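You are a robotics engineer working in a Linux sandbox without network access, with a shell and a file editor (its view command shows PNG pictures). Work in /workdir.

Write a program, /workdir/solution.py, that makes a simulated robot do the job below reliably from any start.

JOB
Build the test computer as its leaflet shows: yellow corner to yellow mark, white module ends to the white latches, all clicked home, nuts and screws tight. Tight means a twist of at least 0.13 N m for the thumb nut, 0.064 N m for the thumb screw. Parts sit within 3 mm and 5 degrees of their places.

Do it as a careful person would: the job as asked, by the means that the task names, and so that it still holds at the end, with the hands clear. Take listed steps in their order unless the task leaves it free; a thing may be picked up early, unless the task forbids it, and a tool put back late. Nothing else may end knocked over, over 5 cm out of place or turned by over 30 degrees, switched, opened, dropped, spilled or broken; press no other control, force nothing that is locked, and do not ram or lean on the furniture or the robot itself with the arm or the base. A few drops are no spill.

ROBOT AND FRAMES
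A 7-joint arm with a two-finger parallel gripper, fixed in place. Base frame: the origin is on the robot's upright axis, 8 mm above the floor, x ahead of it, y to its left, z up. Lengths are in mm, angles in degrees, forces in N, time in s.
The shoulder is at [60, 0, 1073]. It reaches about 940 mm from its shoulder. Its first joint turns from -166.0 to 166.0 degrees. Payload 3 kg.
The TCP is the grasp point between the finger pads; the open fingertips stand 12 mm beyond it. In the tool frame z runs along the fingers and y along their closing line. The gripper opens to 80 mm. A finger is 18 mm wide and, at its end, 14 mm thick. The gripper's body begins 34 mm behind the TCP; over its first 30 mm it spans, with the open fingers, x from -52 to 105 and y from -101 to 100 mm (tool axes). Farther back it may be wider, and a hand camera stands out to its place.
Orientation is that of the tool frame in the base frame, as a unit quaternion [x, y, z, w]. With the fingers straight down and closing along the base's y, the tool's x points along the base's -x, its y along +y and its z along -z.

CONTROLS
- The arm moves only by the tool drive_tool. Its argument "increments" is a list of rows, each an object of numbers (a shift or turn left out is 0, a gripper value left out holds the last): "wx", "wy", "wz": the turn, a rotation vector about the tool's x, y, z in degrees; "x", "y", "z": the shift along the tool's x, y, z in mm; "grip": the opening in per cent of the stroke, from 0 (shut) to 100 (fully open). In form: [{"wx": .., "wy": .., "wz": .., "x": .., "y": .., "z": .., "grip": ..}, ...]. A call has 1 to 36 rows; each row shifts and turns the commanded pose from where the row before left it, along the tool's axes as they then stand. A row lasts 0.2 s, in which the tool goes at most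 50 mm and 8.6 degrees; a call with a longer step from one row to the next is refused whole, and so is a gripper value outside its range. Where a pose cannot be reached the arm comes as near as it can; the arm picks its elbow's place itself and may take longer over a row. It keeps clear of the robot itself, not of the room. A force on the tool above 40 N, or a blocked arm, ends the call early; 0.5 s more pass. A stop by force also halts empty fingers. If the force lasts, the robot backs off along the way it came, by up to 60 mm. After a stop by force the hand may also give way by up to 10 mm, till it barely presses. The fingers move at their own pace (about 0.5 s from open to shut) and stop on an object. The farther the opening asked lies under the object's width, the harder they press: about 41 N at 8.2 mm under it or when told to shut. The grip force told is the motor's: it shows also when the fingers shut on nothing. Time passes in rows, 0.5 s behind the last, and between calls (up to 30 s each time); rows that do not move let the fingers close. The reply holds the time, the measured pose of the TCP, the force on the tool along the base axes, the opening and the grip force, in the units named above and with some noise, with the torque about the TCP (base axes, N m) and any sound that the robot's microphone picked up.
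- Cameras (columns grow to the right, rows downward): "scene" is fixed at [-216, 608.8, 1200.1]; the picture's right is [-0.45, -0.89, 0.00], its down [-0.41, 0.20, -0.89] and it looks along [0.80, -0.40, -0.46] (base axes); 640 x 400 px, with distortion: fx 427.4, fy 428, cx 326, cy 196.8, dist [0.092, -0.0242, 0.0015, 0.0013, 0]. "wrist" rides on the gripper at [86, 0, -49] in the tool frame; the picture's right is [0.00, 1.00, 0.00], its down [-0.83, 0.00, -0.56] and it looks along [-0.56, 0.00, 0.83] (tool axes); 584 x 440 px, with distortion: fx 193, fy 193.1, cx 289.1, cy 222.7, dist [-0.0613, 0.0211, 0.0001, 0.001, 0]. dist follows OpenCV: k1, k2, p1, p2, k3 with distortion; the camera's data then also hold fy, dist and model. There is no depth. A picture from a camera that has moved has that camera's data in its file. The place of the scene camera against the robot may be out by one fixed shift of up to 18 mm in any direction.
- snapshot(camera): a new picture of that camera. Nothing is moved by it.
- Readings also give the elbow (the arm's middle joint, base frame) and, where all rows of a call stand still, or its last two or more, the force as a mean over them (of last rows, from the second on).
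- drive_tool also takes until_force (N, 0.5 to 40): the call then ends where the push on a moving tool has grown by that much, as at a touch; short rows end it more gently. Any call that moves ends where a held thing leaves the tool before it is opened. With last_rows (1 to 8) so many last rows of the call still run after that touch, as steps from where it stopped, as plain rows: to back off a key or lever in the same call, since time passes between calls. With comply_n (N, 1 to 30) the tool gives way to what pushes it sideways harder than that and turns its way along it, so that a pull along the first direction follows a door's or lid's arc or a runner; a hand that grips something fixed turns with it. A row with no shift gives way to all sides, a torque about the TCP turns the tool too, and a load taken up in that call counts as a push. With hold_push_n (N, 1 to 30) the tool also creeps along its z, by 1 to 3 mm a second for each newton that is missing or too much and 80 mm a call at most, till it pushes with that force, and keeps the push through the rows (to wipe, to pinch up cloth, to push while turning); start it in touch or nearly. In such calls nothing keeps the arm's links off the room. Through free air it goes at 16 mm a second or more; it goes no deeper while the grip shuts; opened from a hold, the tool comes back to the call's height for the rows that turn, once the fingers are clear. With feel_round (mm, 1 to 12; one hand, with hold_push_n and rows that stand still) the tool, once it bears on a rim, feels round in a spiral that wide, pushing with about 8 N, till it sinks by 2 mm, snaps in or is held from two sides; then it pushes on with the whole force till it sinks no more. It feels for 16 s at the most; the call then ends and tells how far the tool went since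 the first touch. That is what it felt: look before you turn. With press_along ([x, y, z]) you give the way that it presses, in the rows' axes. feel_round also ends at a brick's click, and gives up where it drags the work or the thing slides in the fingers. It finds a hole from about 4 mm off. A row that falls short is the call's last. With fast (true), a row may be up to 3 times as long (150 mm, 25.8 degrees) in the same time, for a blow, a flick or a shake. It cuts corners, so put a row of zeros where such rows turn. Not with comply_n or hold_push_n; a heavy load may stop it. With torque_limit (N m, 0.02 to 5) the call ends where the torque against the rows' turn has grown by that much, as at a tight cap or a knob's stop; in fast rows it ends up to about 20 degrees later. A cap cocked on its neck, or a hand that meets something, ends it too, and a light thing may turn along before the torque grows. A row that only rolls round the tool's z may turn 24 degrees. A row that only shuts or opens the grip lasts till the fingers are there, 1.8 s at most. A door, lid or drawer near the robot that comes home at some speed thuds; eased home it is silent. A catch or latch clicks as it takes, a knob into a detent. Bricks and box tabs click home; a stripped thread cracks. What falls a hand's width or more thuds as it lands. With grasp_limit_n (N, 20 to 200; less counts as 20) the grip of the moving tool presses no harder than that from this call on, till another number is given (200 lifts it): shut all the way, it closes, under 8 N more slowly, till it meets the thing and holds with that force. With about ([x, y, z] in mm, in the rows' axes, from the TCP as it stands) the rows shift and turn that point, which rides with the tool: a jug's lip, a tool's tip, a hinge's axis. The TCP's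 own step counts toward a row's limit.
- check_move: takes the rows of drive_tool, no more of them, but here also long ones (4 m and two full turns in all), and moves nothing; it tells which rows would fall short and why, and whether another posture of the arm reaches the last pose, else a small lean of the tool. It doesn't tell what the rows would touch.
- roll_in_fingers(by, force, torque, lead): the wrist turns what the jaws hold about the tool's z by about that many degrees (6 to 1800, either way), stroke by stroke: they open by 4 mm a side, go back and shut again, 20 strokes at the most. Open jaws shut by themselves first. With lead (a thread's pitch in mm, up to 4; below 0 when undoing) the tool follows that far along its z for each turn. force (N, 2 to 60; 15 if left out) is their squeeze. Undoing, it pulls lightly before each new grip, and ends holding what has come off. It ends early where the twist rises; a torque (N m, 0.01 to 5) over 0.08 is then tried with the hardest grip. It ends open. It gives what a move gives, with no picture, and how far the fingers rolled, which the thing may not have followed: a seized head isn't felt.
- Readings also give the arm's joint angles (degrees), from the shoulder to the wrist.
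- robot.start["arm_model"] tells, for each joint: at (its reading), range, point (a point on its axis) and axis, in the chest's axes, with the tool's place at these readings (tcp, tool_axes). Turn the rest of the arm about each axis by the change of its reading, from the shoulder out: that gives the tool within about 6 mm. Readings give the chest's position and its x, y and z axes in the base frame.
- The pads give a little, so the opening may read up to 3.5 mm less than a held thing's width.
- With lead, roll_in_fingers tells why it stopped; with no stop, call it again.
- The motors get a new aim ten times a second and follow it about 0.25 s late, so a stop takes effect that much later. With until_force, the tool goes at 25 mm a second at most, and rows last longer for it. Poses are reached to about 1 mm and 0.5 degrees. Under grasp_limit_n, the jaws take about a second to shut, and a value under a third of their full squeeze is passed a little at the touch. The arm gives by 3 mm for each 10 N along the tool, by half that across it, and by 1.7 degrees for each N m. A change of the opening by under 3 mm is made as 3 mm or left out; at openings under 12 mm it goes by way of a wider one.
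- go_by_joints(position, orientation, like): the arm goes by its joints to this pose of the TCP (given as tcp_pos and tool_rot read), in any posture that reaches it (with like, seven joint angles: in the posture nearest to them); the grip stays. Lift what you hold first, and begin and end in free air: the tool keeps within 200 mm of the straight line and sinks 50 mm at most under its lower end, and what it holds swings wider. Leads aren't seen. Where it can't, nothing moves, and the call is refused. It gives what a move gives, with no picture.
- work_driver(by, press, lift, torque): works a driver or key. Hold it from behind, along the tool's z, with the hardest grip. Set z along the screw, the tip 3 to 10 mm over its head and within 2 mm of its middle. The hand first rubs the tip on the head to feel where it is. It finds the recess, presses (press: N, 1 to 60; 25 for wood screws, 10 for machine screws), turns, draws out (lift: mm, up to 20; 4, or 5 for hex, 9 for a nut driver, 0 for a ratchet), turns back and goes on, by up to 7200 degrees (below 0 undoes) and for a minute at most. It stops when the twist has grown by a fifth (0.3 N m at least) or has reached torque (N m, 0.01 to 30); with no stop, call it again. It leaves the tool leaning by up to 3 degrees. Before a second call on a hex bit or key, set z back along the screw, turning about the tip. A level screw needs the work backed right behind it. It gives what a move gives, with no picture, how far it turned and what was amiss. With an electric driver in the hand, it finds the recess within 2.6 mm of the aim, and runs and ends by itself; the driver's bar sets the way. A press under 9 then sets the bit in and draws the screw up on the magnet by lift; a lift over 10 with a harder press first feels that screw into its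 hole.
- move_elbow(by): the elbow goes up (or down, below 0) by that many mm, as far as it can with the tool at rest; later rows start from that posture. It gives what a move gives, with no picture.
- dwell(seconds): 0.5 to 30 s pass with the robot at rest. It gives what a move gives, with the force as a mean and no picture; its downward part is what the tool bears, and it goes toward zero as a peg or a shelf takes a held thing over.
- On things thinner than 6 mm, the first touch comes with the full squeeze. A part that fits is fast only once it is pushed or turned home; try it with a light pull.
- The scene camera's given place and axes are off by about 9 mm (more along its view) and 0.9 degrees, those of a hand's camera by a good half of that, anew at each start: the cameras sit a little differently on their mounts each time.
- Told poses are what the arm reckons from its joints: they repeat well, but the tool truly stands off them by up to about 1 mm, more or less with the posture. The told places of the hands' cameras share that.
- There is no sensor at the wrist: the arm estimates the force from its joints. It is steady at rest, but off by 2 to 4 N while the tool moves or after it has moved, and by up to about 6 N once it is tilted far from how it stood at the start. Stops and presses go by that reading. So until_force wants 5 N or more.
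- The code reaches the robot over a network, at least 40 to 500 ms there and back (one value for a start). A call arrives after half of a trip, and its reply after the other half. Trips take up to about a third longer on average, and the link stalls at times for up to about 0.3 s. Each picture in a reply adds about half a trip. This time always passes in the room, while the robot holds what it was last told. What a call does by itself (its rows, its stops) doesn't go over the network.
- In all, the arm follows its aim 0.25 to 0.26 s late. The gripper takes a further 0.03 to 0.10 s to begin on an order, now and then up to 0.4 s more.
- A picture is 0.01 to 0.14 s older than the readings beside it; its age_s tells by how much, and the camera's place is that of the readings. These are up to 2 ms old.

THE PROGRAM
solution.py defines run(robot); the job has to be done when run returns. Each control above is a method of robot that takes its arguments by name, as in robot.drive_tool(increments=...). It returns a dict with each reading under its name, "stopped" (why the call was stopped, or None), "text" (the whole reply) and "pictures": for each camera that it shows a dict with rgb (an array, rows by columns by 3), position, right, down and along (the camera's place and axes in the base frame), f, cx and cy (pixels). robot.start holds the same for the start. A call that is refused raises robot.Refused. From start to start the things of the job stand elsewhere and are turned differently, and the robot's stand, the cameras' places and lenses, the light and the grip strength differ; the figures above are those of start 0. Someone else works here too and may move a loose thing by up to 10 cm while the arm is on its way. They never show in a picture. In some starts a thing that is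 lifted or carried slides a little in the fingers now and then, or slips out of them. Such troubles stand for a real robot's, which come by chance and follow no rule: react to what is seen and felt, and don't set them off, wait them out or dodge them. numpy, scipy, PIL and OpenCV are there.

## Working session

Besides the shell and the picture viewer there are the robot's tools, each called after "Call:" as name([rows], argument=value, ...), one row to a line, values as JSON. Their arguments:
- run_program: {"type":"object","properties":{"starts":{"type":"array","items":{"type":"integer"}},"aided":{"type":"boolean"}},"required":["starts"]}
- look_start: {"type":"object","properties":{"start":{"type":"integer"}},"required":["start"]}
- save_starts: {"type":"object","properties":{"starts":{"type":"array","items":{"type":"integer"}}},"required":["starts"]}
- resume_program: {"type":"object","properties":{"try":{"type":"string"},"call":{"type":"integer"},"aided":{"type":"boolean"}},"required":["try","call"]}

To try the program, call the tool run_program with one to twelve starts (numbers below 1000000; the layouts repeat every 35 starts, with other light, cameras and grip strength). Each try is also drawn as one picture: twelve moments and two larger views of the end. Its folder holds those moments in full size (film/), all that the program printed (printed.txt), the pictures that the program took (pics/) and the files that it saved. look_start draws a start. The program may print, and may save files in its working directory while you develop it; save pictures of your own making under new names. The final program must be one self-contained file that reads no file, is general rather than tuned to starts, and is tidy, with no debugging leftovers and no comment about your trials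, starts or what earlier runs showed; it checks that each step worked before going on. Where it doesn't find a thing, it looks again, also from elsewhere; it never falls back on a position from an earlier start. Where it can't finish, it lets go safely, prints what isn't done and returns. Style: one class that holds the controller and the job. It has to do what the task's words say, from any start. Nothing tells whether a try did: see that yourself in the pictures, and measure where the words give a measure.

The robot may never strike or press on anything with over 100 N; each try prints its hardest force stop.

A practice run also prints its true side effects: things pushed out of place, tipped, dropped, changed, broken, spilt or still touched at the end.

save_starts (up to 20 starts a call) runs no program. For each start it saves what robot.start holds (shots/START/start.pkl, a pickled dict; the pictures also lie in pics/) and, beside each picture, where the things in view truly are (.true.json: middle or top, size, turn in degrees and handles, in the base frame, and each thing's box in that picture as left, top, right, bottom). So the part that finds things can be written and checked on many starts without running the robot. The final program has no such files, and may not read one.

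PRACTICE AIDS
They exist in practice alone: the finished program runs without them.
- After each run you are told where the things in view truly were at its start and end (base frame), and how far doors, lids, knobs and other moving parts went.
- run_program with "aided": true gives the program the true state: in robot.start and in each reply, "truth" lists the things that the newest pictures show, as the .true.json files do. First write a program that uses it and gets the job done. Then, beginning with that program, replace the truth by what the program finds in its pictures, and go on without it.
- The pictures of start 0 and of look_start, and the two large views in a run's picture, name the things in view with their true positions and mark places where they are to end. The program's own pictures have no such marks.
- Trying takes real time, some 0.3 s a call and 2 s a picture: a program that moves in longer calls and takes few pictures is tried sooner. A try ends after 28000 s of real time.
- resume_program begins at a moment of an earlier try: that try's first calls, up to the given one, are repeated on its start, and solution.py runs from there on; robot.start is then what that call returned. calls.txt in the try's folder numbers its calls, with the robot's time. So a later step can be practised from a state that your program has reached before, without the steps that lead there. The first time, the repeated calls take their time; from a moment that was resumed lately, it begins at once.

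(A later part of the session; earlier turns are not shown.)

```bash
cd /workdir && wc -l src/*.py && cat src/a_geom.py src/b_vision.py
```

```text
  157 src/a_geom.py
  443 src/b_vision.py
  178 src/c_models.py
  153 src/d_finding.py
   66 src/d_grips.py
  168 src/e_arm.py
  241 src/f_sight.py
  185 src/g_hand.py
    2 src/z_run.py
 1593 total
"""Builds the test computer: processor, heat sink, nuts, fan, modules, cards, screws, boot stick.

Lengths are in mm, angles in degrees unless a name says otherwise. A pose is a 4 x 4 matrix.
"""
import itertools
from types import SimpleNamespace as Record

import cv2
import numpy as np
from scipy import ndimage
from scipy.spatial.transform import Rotation

cv2.setNumThreads(1)


# ---------------------------------------------------------------- poses

X, Y, Z = np.eye(3)


def pose(rotation=None, position=(0, 0, 0)):
    out = np.eye(4)
    if rotation is not None:
        out[:3, :3] = rotation
    out[:3, 3] = position
    return out


def shift(x=0.0, y=0.0, z=0.0):
    return pose(None, (x, y, z))


def turn(axis, degrees):
    return pose(cv2.Rodrigues(np.radians(float(degrees)) * np.asarray(axis, float))[0])


def inverse(frame):
    return pose(frame[:3, :3].T, -frame[:3, :3].T @ frame[:3, 3])


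def carry(frame, points):
    return np.asarray(points, float) @ frame[:3, :3].T + frame[:3, 3]


def nudge(step):
    """The pose for a shift (first three values) and a rotation vector in radians (last three)."""
    return pose(cv2.Rodrigues(np.array(step[3:], float))[0], step[:3])


def step_of(frame):
    return np.r_[frame[:3, 3], Rotation.from_matrix(frame[:3, :3]).as_rotvec()]


def adjoint(frame):
    """Converts small motions from the axes of a pose to those that it is given in."""
    out = np.zeros((6, 6))
    out[:3, :3] = out[3:, 3:] = frame[:3, :3]
    out[:3, 3:] = np.cross(frame[:3, 3], frame[:3, :3].T).T
    return out


def apart(first, second):
    """Distance and angle between two poses."""
    cosine = (np.sum(first[:3, :3] * second[:3, :3]) - 1) / 2
    return norm(first[:3, 3] - second[:3, 3]), np.degrees(np.arccos(np.clip(cosine, -1, 1)))


def between(first, second, share):
    spin = step_of(inverse(first) @ second)[3:]
    return pose(first[:3, :3] @ cv2.Rodrigues(spin * share)[0],
                first[:3, 3] + share * (second[:3, 3] - first[:3, 3]))


def norm(vectors):
    return np.sqrt(np.einsum("...k,...k", vectors, vectors))


def unit(vectors):
    return vectors / np.maximum(norm(vectors), 1e-9)[..., None]


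def heading(vector):
    return np.degrees(np.arctan2(vector[1], vector[0]))


def axes_from(z, x):
    """The rotation with this z axis whose x axis is nearest to x."""
    z = unit(np.asarray(z, float))
    y = unit(np.cross(z, x))
    return np.column_stack([np.cross(y, z), y, z])


# ---------------------------------------------------------------- cameras

def make_view(picture):
    """A picture with its camera's data; its image holds the colours and their local contrast."""
    axes = np.column_stack([picture[name] for name in ("right", "down", "along")])
    told = pose(Rotation.from_matrix(axes).as_matrix(), picture["position"])
    smooth = cv2.GaussianBlur(np.asarray(picture["rgb"], np.float32), (0, 0), 0.6)
    grey = np.log(smooth.mean(2) + 12)
    detail = np.abs(cv2.GaussianBlur(grey, (0, 0), 0.6) - cv2.GaussianBlur(grey, (0, 0), 2.0))
    image = (np.dstack([smooth, 100 * cv2.GaussianBlur(detail, (0, 0), 1.2)]) * 200).astype(np.uint16)
    return Record(image=image, size=np.array(image.shape[1::-1]), told=told, eye=told, cover=None,
                  gains=np.float32(0.55 / 200 / np.median(smooth)),
                  focal=np.array([picture["f"], picture.get("fy", picture["f"])]),
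                  centre=np.array([picture["cx"], picture["cy"]]),
                  lens=[float(value) for value in picture.get("dist", np.zeros(5))])


def distort(lens, x, y):
    r2 = np.minimum(x * x + y * y, 4.0)
    gain = 1 + r2 * (lens[0] + r2 * (lens[1] + r2 * lens[4])) + 2 * lens[2] * y + 2 * lens[3] * x
    return x * gain + lens[3] * r2, y * gain + lens[2] * r2


def to_pixels(view, local):
    """Pixels of points that are given in the camera's frame."""
    x, y, depth = local[..., 0], local[..., 1], local[..., 2]
    scale = 1 / np.maximum(depth, 0.1 * (np.abs(x) + np.abs(y)) + 1e-3)
    pixels = np.empty(local.shape[:-1] + (2,), local.dtype)
    for axis, flat in enumerate(distort(view.lens, x * scale, y * scale)):
        pixels[..., axis] = flat * float(view.focal[axis]) + float(view.centre[axis])
    return pixels


def project(view, points):
    return to_pixels(view, carry(inverse(view.eye), points))


def rays(view, pixels):
    wanted = (np.asarray(pixels, float) - view.centre) / view.focal
    flat = wanted.copy()
    for _ in range(12):
        flat += 0.8 * (wanted - np.stack(distort(view.lens, flat[..., 0], flat[..., 1]), axis=-1))
    return unit(np.concatenate([flat, np.ones_like(flat[..., :1])], axis=-1)) @ view.eye[:3, :3].T


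def on_level(view, pixels, height):
    way, eye = rays(view, pixels), view.eye[:3, 3]
    return eye + way * ((height - eye[2]) / np.minimum(way[..., 2:], -1e-3))


def sample(image, pixels, manner=cv2.INTER_LINEAR):
    """Looks an image up at an array of pixels; zero outside the image."""
    flat = np.asarray(pixels, np.float32).reshape(1, -1, 2)
    values = [cv2.remap(image, flat[:, k:k + 30000], None, manner)[0] for k in range(0, flat.shape[1], 30000)]
    return np.concatenate(values or [image[0, :0]]).reshape(np.shape(pixels)[:-1] + image.shape[2:])


def all_pixels(view, stride):
    return np.stack(np.meshgrid(*(np.arange(0, size, stride) for size in view.size)), axis=-1)


def free_range(view, pixels):
    """How far the camera sees past the hand at these pixels; zero outside the picture."""
    cover = np.full(view.size[::-1] // 2, 1e6, np.float32) if view.cover is None else view.cover
    return sample(cover, pixels / 2, cv2.INTER_NEAREST)
from a_geom import *  # DEV
# ---------------------------------------------------------------- colours

# Hue range in degrees and saturation range of each paint, after white balance.
HUES = {"teal": (152, 190, 0.30, 1.2), "green": (80, 154, 0.15, 1.2), "yellow": (33, 62, 0.42, 1.2),
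        "red": (-9, 13, 0.48, 1.2), "orange": (14, 32, 0.56, 1.2), "copper": (9, 29, 0.40, 0.85),
        "blue": (208, 240, 0.35, 1.2), "pink": (-28, 4, 0.17, 0.52)}
PAINTS = list(HUES) + ["nickel", "white", "black", "metal", "any"]
BEYOND = len(PAINTS)


def ramp(values, edge, width):
    """From 0 to 1 as the values pass an edge; from 1 to 0 if the width is negative."""
    return np.minimum(np.maximum(values * (1 / width) + (0.5 - edge / width), 0), 1)


def colours(view, pixels):
    """Hue, saturation, lightness and local contrast at these pixels; the bench's lightness is about 0.55."""
    return tones(sample(view.image, pixels), view.gains)


def tones(values, gains):
    out = np.empty((4,) + values.shape[:-1], np.float32)
    if values.size:
        balanced = (values[..., :3] * gains + 0.02).astype(np.float32).reshape(1, -1, 3)
        out[:3] = cv2.cvtColor(balanced, cv2.COLOR_RGB2HSV)[0].T.reshape(out[:3].shape)
        out[3] = values[..., 3] / 20000
    return out


def likeness(colour, paint):
    """From 0 to 1, how much colours look like a paint."""
    hue, strength, light, _ = colour
    if paint in HUES:
        low, high, weakest, strongest = HUES[paint]
        off = np.abs(hue - (low + high) / 2 % 360)
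        return (ramp(np.minimum(off, 360 - off), (high - low) / 2, -8) * ramp(strength, weakest, 0.14)
                * ramp(strength, strongest, -0.14) * ramp(light * strength, 0.03, 0.03))
    if paint == "nickel":
        return ramp(strength, 0.26, -0.16) * ramp(light, 0.17, 0.14)
    if paint == "white":
        return ramp(strength, 0.3, -0.2) * ramp(light, 0.33, 0.25)
    if paint == "black":
        return ramp(light, 0.42, -0.2) * ramp(light * strength, 0.1, -0.08)
    if paint == "metal":
        return 0.4 + 0.6 * ramp(strength, 0.3, -0.25)
    return np.full_like(hue, 0.8)


def showing(colour, paint):
    """Like likeness, but the smooth grey of the bench does not pass for metal or for any paint."""
    like = likeness(colour, paint)
    if paint == "nickel":
        like *= ramp(colour[3], 0.018, 0.024)
    if paint in ("metal", "any"):
        like *= np.maximum(ramp(colour[3], 0.035, 0.04), np.maximum(ramp(colour[2], 0.8, 0.15), ramp(colour[1], 0.22, 0.1)))
    return like


def evidence(colour, paint):
    """From -1 to 1, whether colours are those of a part with that paint; about 0 where it is dark."""
    like = showing(colour, paint)
    if paint in HUES:
        like = np.maximum(like, 0.42 * ramp(colour[2], 0.24, -0.12))
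    return (2 * like - 1) * (paint != "any")


# ---------------------------------------------------------------- shapes

def block(x, y, z, paint, edges=True):
    """A box from its ranges along the axes; a single number is a width about zero."""
    low, high = np.array([(-s / 2, s / 2) if np.isscalar(s) else sorted(s) for s in (x, y, z)], float).T
    return Record(low=low, high=high, paint=PAINTS.index(paint), round=False, edges=edges)


def rod(x, y, diameter, z, paint, edges=True):
    """A cylinder along z."""
    solid = block(about(x, diameter), about(y, diameter), z, paint, edges)
    solid.round = True
    return solid


def about(middle, width):
    return middle - width / 2, middle + width / 2


def make_shape(solids, spacing=2.5):
    """Gathers solids into arrays, with sample points along their edges."""
    shape = Record(solids=solids, spacing=spacing, **{name: np.array([getattr(solid, name) for solid in solids])
                                                      for name in ("low", "high", "paint", "round")})
    rows = []
    for index, solid in enumerate(solids):
        size = solid.high - solid.low
        counts = np.clip(size / spacing, 1, 24).astype(int)
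        shares = [(np.arange(count) + 0.5) / count for count in counts]
        if solid.edges and solid.round:
            for angle in np.linspace(0, 2 * np.pi, max(8, 3 * counts[0]), endpoint=False):
                cos, sin = np.cos(angle), np.sin(angle)
                rows += [(index, 0.5 + cos / 2, 0.5 + sin / 2, end, -sin, cos, 0, 0) for end in (0, 1)]
            rows += [(index, 0.5, 0.5, share, 0, 0, 1, side)
                     for share in shares[2] for side in (-1, 1) if size[2] > 1.5]
        elif solid.edges:
            for axis, first, second in itertools.product(np.flatnonzero(size > 1.5), (0, 1), (0, 1)):
                rows += [(index, *np.roll([share, first, second], axis), *np.eye(3)[axis], 0)
                         for share in shares[axis]]
    rows = np.array(rows).reshape(-1, 8)
    shape.owner, shape.share, shape.tangent, shape.flank = (
< truncated lines 296-354 >
...array_split(ways.reshape(-1, 3), 10)]
    return np.concatenate(ranges).reshape(ways.shape[:2]).astype(np.float32)


# ---------------------------------------------------------------- fitting shapes to pictures

def edge_points(shape, eye):
    low, size = shape.low[shape.owner], (shape.high - shape.low)[shape.owner]
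    points = low + size * shape.share
    toward = eye[:2] - points[:, :2]
    swing = np.arccos(np.minimum(size[:, 0] / 2 / np.maximum(norm(toward), 1e-6), 1))
    angle = np.arctan2(toward[:, 1], toward[:, 0]) + shape.flank * swing
    points[:, :2] += (np.abs(shape.flank) * size[:, 0] / 2)[:, None] * np.c_[np.cos(angle), np.sin(angle)]
    return points


def visible_edges(view, shape, frame, screens=()):
    """The edge points of a shape that the view should show, with the paints on their two sides."""
    eye = carry(inverse(frame), view.eye[:3, 3])
    points = edge_points(shape, eye)
    index = np.flatnonzero(cast(shape, eye, unit(points - eye), -0.02)[0] > norm(points - eye) - 0.3)
    index = index[in_sight(view, carry(frame, points[index]), screens)]
    points, tangent = points[index], shape.tangent[index]
    way = unit(points - eye)
    across = unit(np.cross(tangent, way))
    sides = [cast(shape, eye, unit(way + side * across * 0.9 / view.focal[0])) for side in (-1, 1)]
    paints = np.array([np.where(side[1] < 0, BEYOND, shape.paint[side[1]]) for side in sides])
    crease = paints[0] == paints[1]
    keep = (~crease | (sides[0][2] != sides[1][2])) & (norm(np.cross(tangent, way)) > 0.2)
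    pixels = project(view, carry(frame, points))
    along = unit(project(view, carry(frame, points + 0.1 * tangent)) - pixels)
    normal = np.c_[-along[:, 1], along[:, 0]]
    normal *= np.sign(np.sum(normal * (project(view, carry(frame, points + 0.1 * across)) - pixels), 1))[:, None]
    return Record(index=index[keep], points=points[keep], pixels=pixels[keep], normal=normal[keep],
                  paints=paints[:, keep], crease=crease[keep])


def match_edges(view, edges, reach):
    """Seeks each edge along its normal; adds how far off it lies, in pixels, and how well it shows."""
    steps = np.arange(-np.ceil(reach) - 2, np.ceil(reach) + 2.1, 0.5)
    lines = edges.pixels[:, None] + edges.normal[:, None] * steps[:, None]
    sideways = (edges.normal[:, ::-1] * (0.7, -0.7))[:, None]
    values = sum(sample(view.image, lines + side * sideways) * np.float32(0.5) for side in (-1, 1))
    colour = tones(values, view.gains)
    change = (values[:, 4:-2, :3] - values[:, 2:-4, :3]) * view.gains
    slope = np.sqrt(np.abs(1.5 * norm(change) ** 2 - 3.5 * (change @ np.full(3, 1 / 3)) ** 2))
    slope *= 0.7 / (0.2 + colour[2].mean(1, keepdims=True))
    warm = np.any(edges.paints == PAINTS.index("nickel"), axis=0) & ~edges.crease
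    warmth = np.log(values[warm, :, :3] + 800) @ (1, -0.5, -0.5)
    slope[warm] = np.hypot(0.7 * slope[warm], 2.0 * (warmth[:, 4:-2] - warmth[:, 2:-4]))
    fits = np.ones((2,) + slope.shape)
    for paint in np.unique(edges.paints[edges.paints < BEYOND]):
        for side, near in ((0, np.s_[:-6]), (1, np.s_[6:])):
            rows = edges.paints[side] == paint
            fits[side, rows] = 0.12 + 0.88 * likeness(colour[:, rows, near], PAINTS[paint])
            if paint < len(HUES):
                rows = (edges.paints[side] == BEYOND) & (edges.paints[1 - side] == paint)
                fits[side, rows] = 1 - 0.6 * likeness(colour[:, rows, near], PAINTS[paint])
    peak = (slope[:, 1:-1] >= slope[:, :-2]) & (slope[:, 1:-1] > slope[:, 2:])
    clear = np.maximum(slope - 0.006, 0)
    quality = (clear / (clear + 0.025) * fits[0] * fits[1])[:, 1:-1] * peak
    best = np.argmax(quality * np.exp(-0.5 * (steps[4:-4] / reach) ** 2), axis=1)
    row = np.arange(len(best))
    before, top, after = (slope[row, best + k] for k in range(3))
    edges.offset = steps[4:-4][best] + 0.25 * np.clip((after - before) / (2 * top - before - after + 1e-9), -1, 1)
    edges.quality = quality[row, best]
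    return edges


def edge_rows(view, frame, edges):
    """How the edge offsets change with a small motion of the shape in its own frame."""
    seen = inverse(view.eye) @ frame
    base = to_pixels(view, carry(seen, edges.points))
    slide = np.column_stack([np.sum((to_pixels(view, carry(seen, edges.points + 0.01 * axis)) - base)
                                    * edges.normal, 1) / 0.01 for axis in np.eye(3)])
    return np.hstack([slide, np.cross(edges.points, slide)])


def edge_weights(edges, misses, reach):
    scale = max(0.45, 0.35 * reach)
    return edges.quality * np.where(edges.crease, 0.4, 1.0) / (1 + (misses / scale) ** 2) ** 2


def spread(shift_mm, turn_degrees):
    """Standard deviations of a pose along and about three axes."""
    return np.r_[np.ones(3) * shift_mm, np.radians(np.ones(3) * turn_degrees)]


def solve_edges(found, rows, reach, doubt, gone):
    """The step that brings matched edges together, heedless of outliers, and the share that then fit."""
    edges = Record(**{name: np.concatenate([getattr(each, name) for each in found])
                      for name in ("offset", "quality", "crease")})
    step = np.zeros(len(doubt))
    if len(rows) < 8:
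        return step, 0.0
    for width in (3, 1.5, 1, 1):
        weights = edge_weights(edges, edges.offset - rows @ step, reach * width)
        step = np.linalg.solve((rows.T * weights) @ rows + np.diag(doubt ** -2.0),
                               (rows.T * weights) @ edges.offset - gone / doubt ** 2)
    close = edges.quality * np.exp(-0.5 * ((edges.offset - rows @ step) / 0.7) ** 2)
    return step, np.average(close, weights=np.where(edges.crease, 0.2, 1.0))


def fit_shape(views, shape, frame, doubt, anchor=None, reaches=(8, 5, 3, 2, 2), screens=(), expected=None):
    """Moves a shape till its edges lie on those of the views.

    doubt tells how far it may move from the expected pose, along and about the anchor's axes.
    Returns the pose and a score from 0 to 1.
    """
    expected = frame if expected is None else expected
    anchor = pose(None, carry(expected, shape.middle)) if anchor is None else anchor
    local = inverse(expected) @ anchor
    score = 0.0
    for reach in reaches:
        found = [match_edges(view, visible_edges(view, shape, frame, screens), reach) for view in views]
        rows = np.vstack([edge_rows(view, frame, each) for view, each in zip(views, found)]) @ adjoint(local)
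        step, score = solve_edges(found, rows, reach, doubt, step_of(inverse(anchor) @ frame @ local))
        frame = frame @ local @ nudge(step) @ inverse(local)
    return frame, score


def skin(shape, spacing):
    """Points on the outer faces of a shape, with their normals, paints and areas."""
    rows = []
    for solid in shape.solids:
        size, middle = solid.high - solid.low, (solid.high + solid.low) / 2
        counts = np.maximum(np.round(size / spacing), 1).astype(int)
        lines = [solid.low[k] + size[k] * (np.arange(counts[k]) + 0.5) / counts[k] for k in range(3)]
        for axis, side in itertools.product((2,) if solid.round else range(3), (-1, 1)):
            level = [middle[axis] + side * size[axis] / 2]
            area = np.prod(np.delete(size / counts, axis))
            rows += [(*point, *(side * np.eye(3)[axis]), solid.paint, area)
                     for point in itertools.product(*lines[:axis], level, *lines[axis + 1:])
                     if not solid.round or norm(point[:2] - middle[:2]) < size[0] / 2]
        around = max(6, 3 * counts[0]) if solid.round else 0
        for angle in np.linspace(0, 2 * np.pi, around, endpoint=False):
            out = np.array([np.cos(angle), np.sin(angle)])
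            rows += [(*(middle[:2] + out * size[0] / 2), z, *out, 0, solid.paint,
                      np.pi * size[0] * size[2] / around / counts[2]) for z in lines[2]]
    rows = np.array(rows)
    rows = rows[distance_to(shape, rows[:, :3] + 0.03 * rows[:, 3:6]) > 0.01]
    return Record(points=rows[:, :3], normals=rows[:, 3:6], paint=rows[:, 6].astype(int), area=rows[:, 7])


def distance_to(shape, points):
    """Signed distances of points, given in the shape's frame, from its surface."""
    half = (shape.high - shape.low) / 2
    off = np.abs(points[:, None] - (shape.high + shape.low) / 2)
    over = off - half
    over[:, shape.round, 0] = norm(off[:, shape.round, :2]) - half[shape.round, 0]
    over[:, shape.round, 1] = -1e3
    return (norm(np.maximum(over, 0)) + np.minimum(over.max(2), 0)).min(1)


def outline(shape):
    """Points along all edges of a shape."""
    if not hasattr(shape, "outline"):
        points = []
        for solid in shape.solids:
            size, middle = solid.high - solid.low, (solid.high + solid.low) / 2
            lines = [np.linspace(solid.low[k], solid.high[k], int(size[k] / shape.spacing) + 2) for k in range(3)]
            if solid.round:
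                points += [(*(middle[:2] + size[0] / 2 * np.array([np.cos(angle), np.sin(angle)])), z)
                           for angle in np.arange(12) * np.pi / 6 for z in (*lines[2][:-1:3], solid.high[2])]
            else:
                ends = list(zip(solid.low, solid.high))
                for axis in range(3):
                    points += itertools.product(*ends[:axis], lines[axis], *ends[axis + 1:])
        shape.outline = np.unique(np.round(points, 1), axis=0)
    return shape.outline


def gap(first, first_frame, second, second_frame, limit):
    """The distance between two shapes, or the limit if that is less."""
    reach = (norm(first.size) + norm(second.size)) / 2
    if norm(carry(first_frame, first.middle) - carry(second_frame, second.middle)) < reach + limit:
        relative = inverse(first_frame) @ second_frame
        for shape, other, frame in ((first, second, relative), (second, first, inverse(relative))):
            points = carry(frame, outline(other))
            near = np.all(np.abs(points - shape.middle) < shape.size / 2 + limit, axis=1)
            if near.any():
                limit = min(limit, distance_to(shape, points[near]).min())
    return limit


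def blobs(mask, least):
    """The middles of a mask's connected regions, the largest first."""
    _, _, stats, middles = cv2.connectedComponentsWithStats(mask.astype(np.uint8))
    areas = stats[:, cv2.CC_STAT_AREA]
    return [middles[k] for k in 1 + np.argsort(-areas[1:]) if areas[k] >= least]


def fit_mount(views, shape, frame, error, reaches):
    """Fits the camera's error on its mount together with the pose of a level shape seen from all round."""
    doubt = np.r_[spread(30, (0.03, 0.03, 5)), spread(8, 1)]
    score = 0.0
    for reach in reaches:
        found, rows = [], []
        for view in views:
            view.eye = view.told @ error
            found.append(match_edges(view, visible_edges(view, shape, frame), reach))
            own = edge_rows(view, frame, found[-1])
            rows.append(np.hstack([own, -own @ adjoint(inverse(frame) @ view.eye)]))
        level = pose(turn(Z, heading(frame[:, 0]))[:3, :3], frame[:3, 3])
        step, score = solve_edges(found, np.vstack(rows), reach, doubt,
                                  np.r_[step_of(inverse(level) @ frame), step_of(error)])
        frame, error = frame @ nudge(step[:6]), error @ nudge(step[6:])
    for view in views:
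        view.eye = view.told @ error
    return frame, error, score


DIRECTIONS = unit(np.array([way for way in itertools.product(range(-2, 3), repeat=3) if np.abs(way).max() == 2]))


def patches(shape):
    """A coarse skin, with the directions from which each of its points can be seen."""
    if not hasattr(shape, "patches"):
        sides = np.sort(shape.size)
        shape.patches = faces = skin(shape, np.sqrt(sides[2] * (sides[1] + sides[0]) / 130))
        large = faces.area > 0.08 * np.median(faces.area)
        for name, values in list(vars(faces).items()):
            setattr(faces, name, values[large])
        eyes = shape.middle + DIRECTIONS * 8 * sides[2]
        faces.open = np.array([(faces.normals @ way < 0.05) | (
            cast(shape, eye, unit(faces.points - eye))[0] > norm(faces.points - eye) - 0.2)
            for way, eye in zip(DIRECTIONS, eyes)])
    return shape.patches


def exposed(view, shape, frames, screens=()):
    """For each of many poses, the pixels of a shape's patches and the areas with which the view shows them."""
    faces, seen = patches(shape), inverse(view.eye) @ frames
    ways = -unit(np.einsum("kji,kj->ki", seen[:, :3, :3], seen[:, :3, 3]) + shape.middle)
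    shown = np.maximum(ways @ faces.normals.T, 0) * faces.area * faces.open[np.argmax(ways @ DIRECTIONS.T, 1)]
    local = np.float32(seen[:, :3, :3] @ faces.points.T + seen[:, :3, 3:]).transpose(0, 2, 1)
    pixels = to_pixels(view, local)
    if screens:
        return pixels, shown * in_sight(view, carry(view.eye, local.reshape(-1, 3)), screens).reshape(shown.shape)
    return pixels, shown * (free_range(view, pixels) > 1.1 * local[..., 2])


def agreement(views, shape, frames, screens=()):
    """For each of many poses, how well the views show the shape's paints there: in all, and from -1 to 1."""
    paints = patches(shape).paint
    total, count = np.zeros(len(frames)), np.zeros(len(frames))
    for view in views:
        pixels, shown = exposed(view, shape, frames, screens)
        for paint in np.unique(paints):
            rows, columns = np.nonzero((paints == paint) & (shown > 0))
            votes = evidence(colours(view, pixels[rows, columns]), PAINTS[paint]) * shown[rows, columns]
            total += np.bincount(rows, votes, len(frames))
        count += shown.sum(1)
    return total, total / np.maximum(count, 1e-6)


def search_shape(views, shape, frames, doubt, rounds=9, keep=4):
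    """Improves the best of many guessed poses by random steps; returns them with their agreement."""
    chance = np.random.default_rng(0)
    frames = np.array(frames)
    totals = np.concatenate([agreement(views, shape, frames[k:k + 200])[0] for k in range(0, len(frames), 200)])
    leaders = []
    for frame in frames[np.argsort(-totals)[:150]]:
        if len(leaders) < keep and all(apart(frame, other)[1] > 35 or apart(frame, other)[0] > 40
                                       for other in leaders):
            leaders.append(frame)
    found = []
    for frame in leaders:
        for scale in np.geomspace(1, 0.12, rounds):
            steps = chance.normal(size=(48, 6)) * doubt * scale
            steps[0] = 0
            middle = pose(None, carry(frame, shape.middle))
            tried = middle @ np.array([nudge(step) for step in steps]) @ inverse(middle) @ frame
            best = np.argsort(-agreement(views, shape, tried)[0])[:5]
            frame = middle @ nudge(np.average(steps[best], 0, (6, 4, 3, 2, 1))) @ inverse(middle) @ frame
        total, share = agreement(views, shape, frame[None])
        found.append(Record(frame=frame, total=total[0], share=share[0]))
    return sorted(found, key=lambda each: -each.total)
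```

```bash
cd /workdir && cat src/c_models.py
```

```text
from b_vision import *  # DEV
# ---------------------------------------------------------------- the kit

# The board's frame: origin in the middle of its top face, y toward the screw rail, z up.
BENCH = -21.6
SOCKET = (55.0, -5.0, 4.0)
STUDS = [(55.0, -57.0), (55.0, 47.0)]
STUD_TOP = 28.7
MODULE_SLOTS = [(x, -5.0, 3.0) for x in (-7.0, 117.0, -29.0, 139.0)]
CARD_SLOTS = {"sound card": (-138.0, 45.0, 3.0), "network card": (-98.0, 45.0, 3.0),
              "graphics card": (-58.0, 45.0, 3.0)}
SCREW_HOLES = [(x, 135.0) for x in (-138.0, -98.0, -58.0)]
RACK_SLOTS = {"sound card": (-45.0, 0.0, 6.0), "network card": (0.0, 0.0, 6.0), "graphics card": (45.0, 0.0, 6.0)}
RAIL_TOP = 70.5
PORT = (55.0, -100.0, 3.0)


def corners(middle, inner, leg, z):
    """Four black angles round a rectangle with the half widths inner."""
    solids = []
    for signs in itertools.product((-1, 1), repeat=2):
        near, far, end = (np.array(middle[:2]) + np.multiply(signs, np.add(inner, k)) for k in (0, 2.4, -leg))
        solids += [block((near[0], far[0]), (end[1], far[1]), z, "black"),
                   block((end[0], far[0]), (near[1], far[1]), z, "black")]
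    return solids


def board_shape():
    solids = [block(329.8, (-131.8, 149.7), (BENCH, -10.7), "black"), block(305, 244, (-1.6, 0), "teal"),
              block(about(SOCKET[0], 44.1), about(SOCKET[1], 44.1), (0, 0.4), "white"),
              block(about(SOCKET[0], 30), about(SOCKET[1], 30), (2.8, 3.2), "yellow"),
              block(about(PORT[0], 16.2), about(PORT[1], 8.6), (0, 14.1), "metal"),
              block((88, 140), (-116.1, -105.8), (0, 11.4), "white"), rod(-62, -62, 20, (0, 3.2), "metal"),
              block((-128.7, -87.8), (-92, -52), (0, 8.6), "metal"), block((5, 102), (79, 86), (0, 8), "any", False),
              block((-160, -36), (126.1, 143.9), (58.5, RAIL_TOP), "black")]
    solids += corners(SOCKET, (19.3, 19.3), 7, (0.4, 5.5))
    solids += [block(about(x, 8), (126.1, 143.9), (-10.7, 58.5), "black") for x in (-156, -40)]
    solids += [rod(x, y, 4.2, (RAIL_TOP, RAIL_TOP + 0.05), "any") for x, y in SCREW_HOLES]
    solids += [block(x, (98, 122), (0, top), "metal") for x, top in (
        ((0, 16), 27.3), ((22, 40), 29.3), ((48, 78), 12.4), ((86, 102), 27.3), ((110, 140), 15.4))]
    for name, (x, y, _) in CARD_SLOTS.items():
        solids.append(block(about(x, 8.8), about(y, 94.8), (0, 9.9), "red" if name == "graphics card" else "white"))
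    for x, y, _ in MODULE_SLOTS:
        solids += [block(about(x, 8.4), about(y, 143.6), (0, 9.7), "black"),
                   block(about(x, 7), (-81.9, -76.8), (0, 12.8), "white")]
    for x, y in STUDS:
        solids += [rod(x, y, 9, (0, 11.1), "metal"), rod(x, y, 4.8, (11.1, STUD_TOP), "metal")]
    return make_shape(solids, 4)


def card_shape(paint, end, top, *extras):
    """Origin in the middle of the gold edge, y toward the bracket, z up."""
    return make_shape([block(1.6, (end, 77), (7, top), paint), block(1.7, 84, (0, 7), "yellow"),
                       block(17.8, (77, 78.5), (9, 69), "metal"), block(17.8, (78.5, 98.3), (67.5, 69), "metal"),
                       rod(0, 89.8, 6, (69, 69.05), "any"), block((-7.8, -0.8), (60.6, 77), (21.5, 39), "metal"), *extras])


def sink_shape():
    solids = [block(78, 56, (5.5, 36), "metal"), block(21.5, 124, (4, 6.4), "metal"),
              block(36, 36, (0, 5.5), "metal", False)]
    solids += [rod(0, y, 6, (6.4, 6.45), "black") for y in (-52, 52)]
    return make_shape(solids + corners((0, 0), (30.4, 25.4), 7, (36, 41)))


SHAPES = {
    "board": board_shape(),
    "processor": make_shape([block(37.5, 37.5, (0, 1.1), "green"), block(32.5, 32.5, (1.1, 4.2), "white")] + [
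        block((-18.8, -18.8 + side), (-18.8, -8.8 - side), (1.3, 4.4), "yellow", False) for side in (2, 5, 8)], 2),
    "heat sink": sink_shape(),
    "thumb nut": make_shape([rod(0, 0, 11.8, (0, 16.2), "metal"), rod(0, 0, 17.7, (16.2, 30), "yellow")], 1.5),
    "cooler fan": make_shape([block(60, 50, (0, 15.3), "black"), rod(0, 0, 44, (15.3, 15.6), "copper")]),
    "memory module": make_shape([block(6, (-52.5, 66.3), (7, 38), "blue"), block(6, (-66.3, -52.5), (7, 15), "blue"),
                                 block(6.3, (-66.4, -52.5), (15, 38), "white"), block(1.4, 133, (0, 7), "any", False)]),
    "sound card": card_shape("yellow", -58, 59),
    "network card": card_shape("green", -48, 52.9),
    "graphics card": card_shape("red", -70, 63, block((-12.8, -0.8), (-61.5, 51.6), (14.3, 56.8), "red")),
    "thumb screw": make_shape([rod(0, 0, 3.2, (0, 7.3), "nickel"), rod(0, 0, 6.4, (7.3, 13.2), "nickel"),
                               rod(0, 0, 13.8, (13.2, 25), "nickel")], 1.2),
    "boot stick": make_shape([block(17.1, 8.2, (12, 44.4), "orange"), block(12, 4.5, (0, 12), "metal")], 2),
    "processor stand": make_shape([block(44, 44, (0, 3.3), "pink"), block(22, 22, (3.3, 13), "pink")]),
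    "stick stand": make_shape([block(40, 30, (0, 14), "pink")]),
    "module tray": make_shape([block(104, 145, (0, 12.8), "pink")], 4),
    "card rack": make_shape([block(135.2, 96.2, (0, 12.8), "pink"), block((33, 40.6), 80, (12.8, 19), "pink")] + [
        block(about(x, 2.7), 85.6, (12.8, 12.85), "any") for x, _, _ in RACK_SLOTS.values()], 4),
    "screw stand": make_shape([block(107.5, 29.8, (0, 10.8), "pink")] + [
        rod(x, 0, 3.8, (10.8, 10.85), "any") for x in (-38, 0, 38)]),
    "label feeder": make_shape([block(119, (-49.5, 59), (0, 73.2), "black"), block(90, (-83.3, -8), (74.8, 75.4), "white")], 6),
    "leaflet": make_shape([block(420, (0, 1.4), (0, 297), "white"), block(410, (1.4, 90), (5, 290), "any", False)], 10),
    "backdrop": make_shape([block(1800, (0, 100), (0, 300), "any", False)], 25),
    "flanks": make_shape([block((side * 490, side * 1100), (0, 100), (0, 300), "any", False) for side in (-1, 1)], 25),
    "other work": make_shape([block(x, (-195, 400), (0, 55), "any", False) for x in ((525, 1100), (-570, -1100))], 25),
    "joint": make_shape([rod(0, 0, 150, 130, "any", False)], 60),
}
BACKDROP = shift(0, 250, BENCH) @ turn(X, -26.8)
CRUISE = 115.0


# ---------------------------------------------------------------- the robot's build

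def hand_shape(opening, cache={}):
    """Fingers, body, camera and wrist as boxes in the tool frame."""
    half = round(opening) / 2
    if half not in cache:
        solids = [block(width, (side * (half + inner), side * (half + outer)), z, "any", False)
                  for side in (-1, 1) for width, inner, outer, z in (
                      (18, 0, 15, (4, 12)), (19, 0, 18, (-6, 4)), (20, 3, 22, (-15, -6)), (21, 3, 26.5, (-34, -15)))]
        solids += [block(x, y, z, "any", False) for x, y, z in (
            (40, 202, (-52, -34)), (52, 204, (-75, -52)), (64, 208, (-126, -75)), ((-53, -20), 36, (-86, -42)),
            ((20, 80), 12, (-92, -56)), ((70, 106), 28, (-72, -34)), ((-85, -10), (-85, -10), (-150, -103)))]
        cache[half] = make_shape(solids + [rod(0, 0, 96, (-262, -100), "any", False)], 60)
    return cache[half]


UPPER_ARM, FOREARM, ELBOW_OFFSET, WRIST_OFFSET, HAND_LENGTH = 316.0, 384.0, 82.5, 88.0, 207.0


def postures(tool, shoulder, limits):
    """The arm's postures for a tool pose, over a range of angles of its last joint."""
    last = np.radians(np.tile(np.arange(limits[6, 0] + 2, limits[6, 1], 3.0), 2))[:, None]
    branch = np.repeat([[1], [-1]], len(last) // 2, axis=0)
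    x, y, z = tool[:3, :3].T
    outward, axis6 = np.sin(last) * y - np.cos(last) * x, np.sin(last) * x + np.cos(last) * y
    wrist = tool[:3, 3] - shoulder - HAND_LENGTH * z - WRIST_OFFSET * outward
    a, b = 2 * (UPPER_ARM * FOREARM - ELBOW_OFFSET ** 2), 2 * ELBOW_OFFSET * (UPPER_ARM + FOREARM)
    stretch = (norm(wrist) ** 2 - UPPER_ARM ** 2 - FOREARM ** 2 - 2 * ELBOW_OFFSET ** 2) / np.hypot(a, b)
    bend = (np.arctan2(b, a) + np.arccos(np.clip(stretch, -1, 1)))[:, None]
    along = UPPER_ARM * np.cos(bend) + ELBOW_OFFSET * np.sin(bend) + FOREARM
    across = ELBOW_OFFSET * (np.cos(bend) - 1) - UPPER_ARM * np.sin(bend)
    flat = wrist - axis6 * np.sum(wrist * axis6, 1, keepdims=True)
    cosine = along / norm(flat)[:, None]
    axis5 = cosine * unit(flat) + branch * np.sqrt(np.maximum(1 - cosine ** 2, 0)) * np.cross(axis6, unit(flat))
    inward = (wrist - along * axis5) / across
    axis4, axis3 = np.cross(axis5, inward), np.cos(bend) * axis5 - np.sin(bend) * inward

    def angle(first, second, axis):
        return np.arctan2(np.sum(np.cross(first, second) * axis, 1), np.sum(first * second, 1))

    axis2 = unit(np.cross(Z, axis3))
    axis2 *= np.where(np.sum(axis2 * axis4, 1) < 0, -1, 1)[:, None]
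    joints = np.degrees(np.column_stack([
        np.arctan2(-axis2[:, 0], axis2[:, 1]), angle(Z, axis3, axis2), angle(axis2, axis4, axis3), bend,
        angle(axis4, axis6, axis5), (angle(axis5, z, axis6) + 1.5) % (2 * np.pi) - 1.5, last]))
    slack = np.minimum(joints - limits[:, 0], limits[:, 1] - joints).min(1)
    real = (np.abs(stretch) < 1) & (np.abs(cosine[:, 0]) < 1) & (slack > 0)
    swivel = np.degrees(angle(unit(np.cross(Z, wrist)), axis4, unit(wrist)))
    elbow = UPPER_ARM * axis3 + ELBOW_OFFSET * np.cross(axis4, axis3)
    return Record(joints=joints[real], slack=slack[real], swivel=swivel[real],
                  wrist=wrist[real] + shoulder, elbow=elbow[real] + shoulder)


DOWNWARD = pose(np.diag([-1.0, 1.0, -1.0]))


def from_polar(shoulder, values):
    """The tool pose for bearing, radius, height, sideward and inward lean, and roll."""
    bearing, radius, height, sideward, inward, roll = values
    return (shift(*shoulder[:2]) @ turn(Z, bearing) @ nudge([radius, 0, height, *np.radians([sideward, inward, 0])])
            @ DOWNWARD @ turn(Z, roll))


def to_polar(shoulder, tool, joints):
    """The reverse of from_polar, with the roll counted as the wrist's joints count it."""
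    place = tool[:3, 3] - shoulder
    z = turn(Z, -heading(place))[:3, :3] @ tool[:3, 2]
    lean = unit(np.cross(z, Z)) * np.degrees(np.arccos(np.clip(-z[2], -1, 1)))
    roll = joints[6] + joints[4] * np.cos(np.radians(joints[5]))
    values = np.array([heading(place), norm(place[:2]), tool[2, 3], lean[0], lean[1], roll])
    values[5] += heading((inverse(from_polar(shoulder, values)) @ tool)[:, 0])
    return values


def subdivide(poses, stride, swing=7.8):
    """Evenly spaced poses from the first of the given ones through the others."""
    steps = []
    for start, end in zip(poses, poses[1:]):
        count = max(1, int(np.ceil(max(np.divide(apart(start, end), (stride, swing))))))
        steps += [between(start, end, (k + 1) / count) for k in range(count)]
    return steps
```

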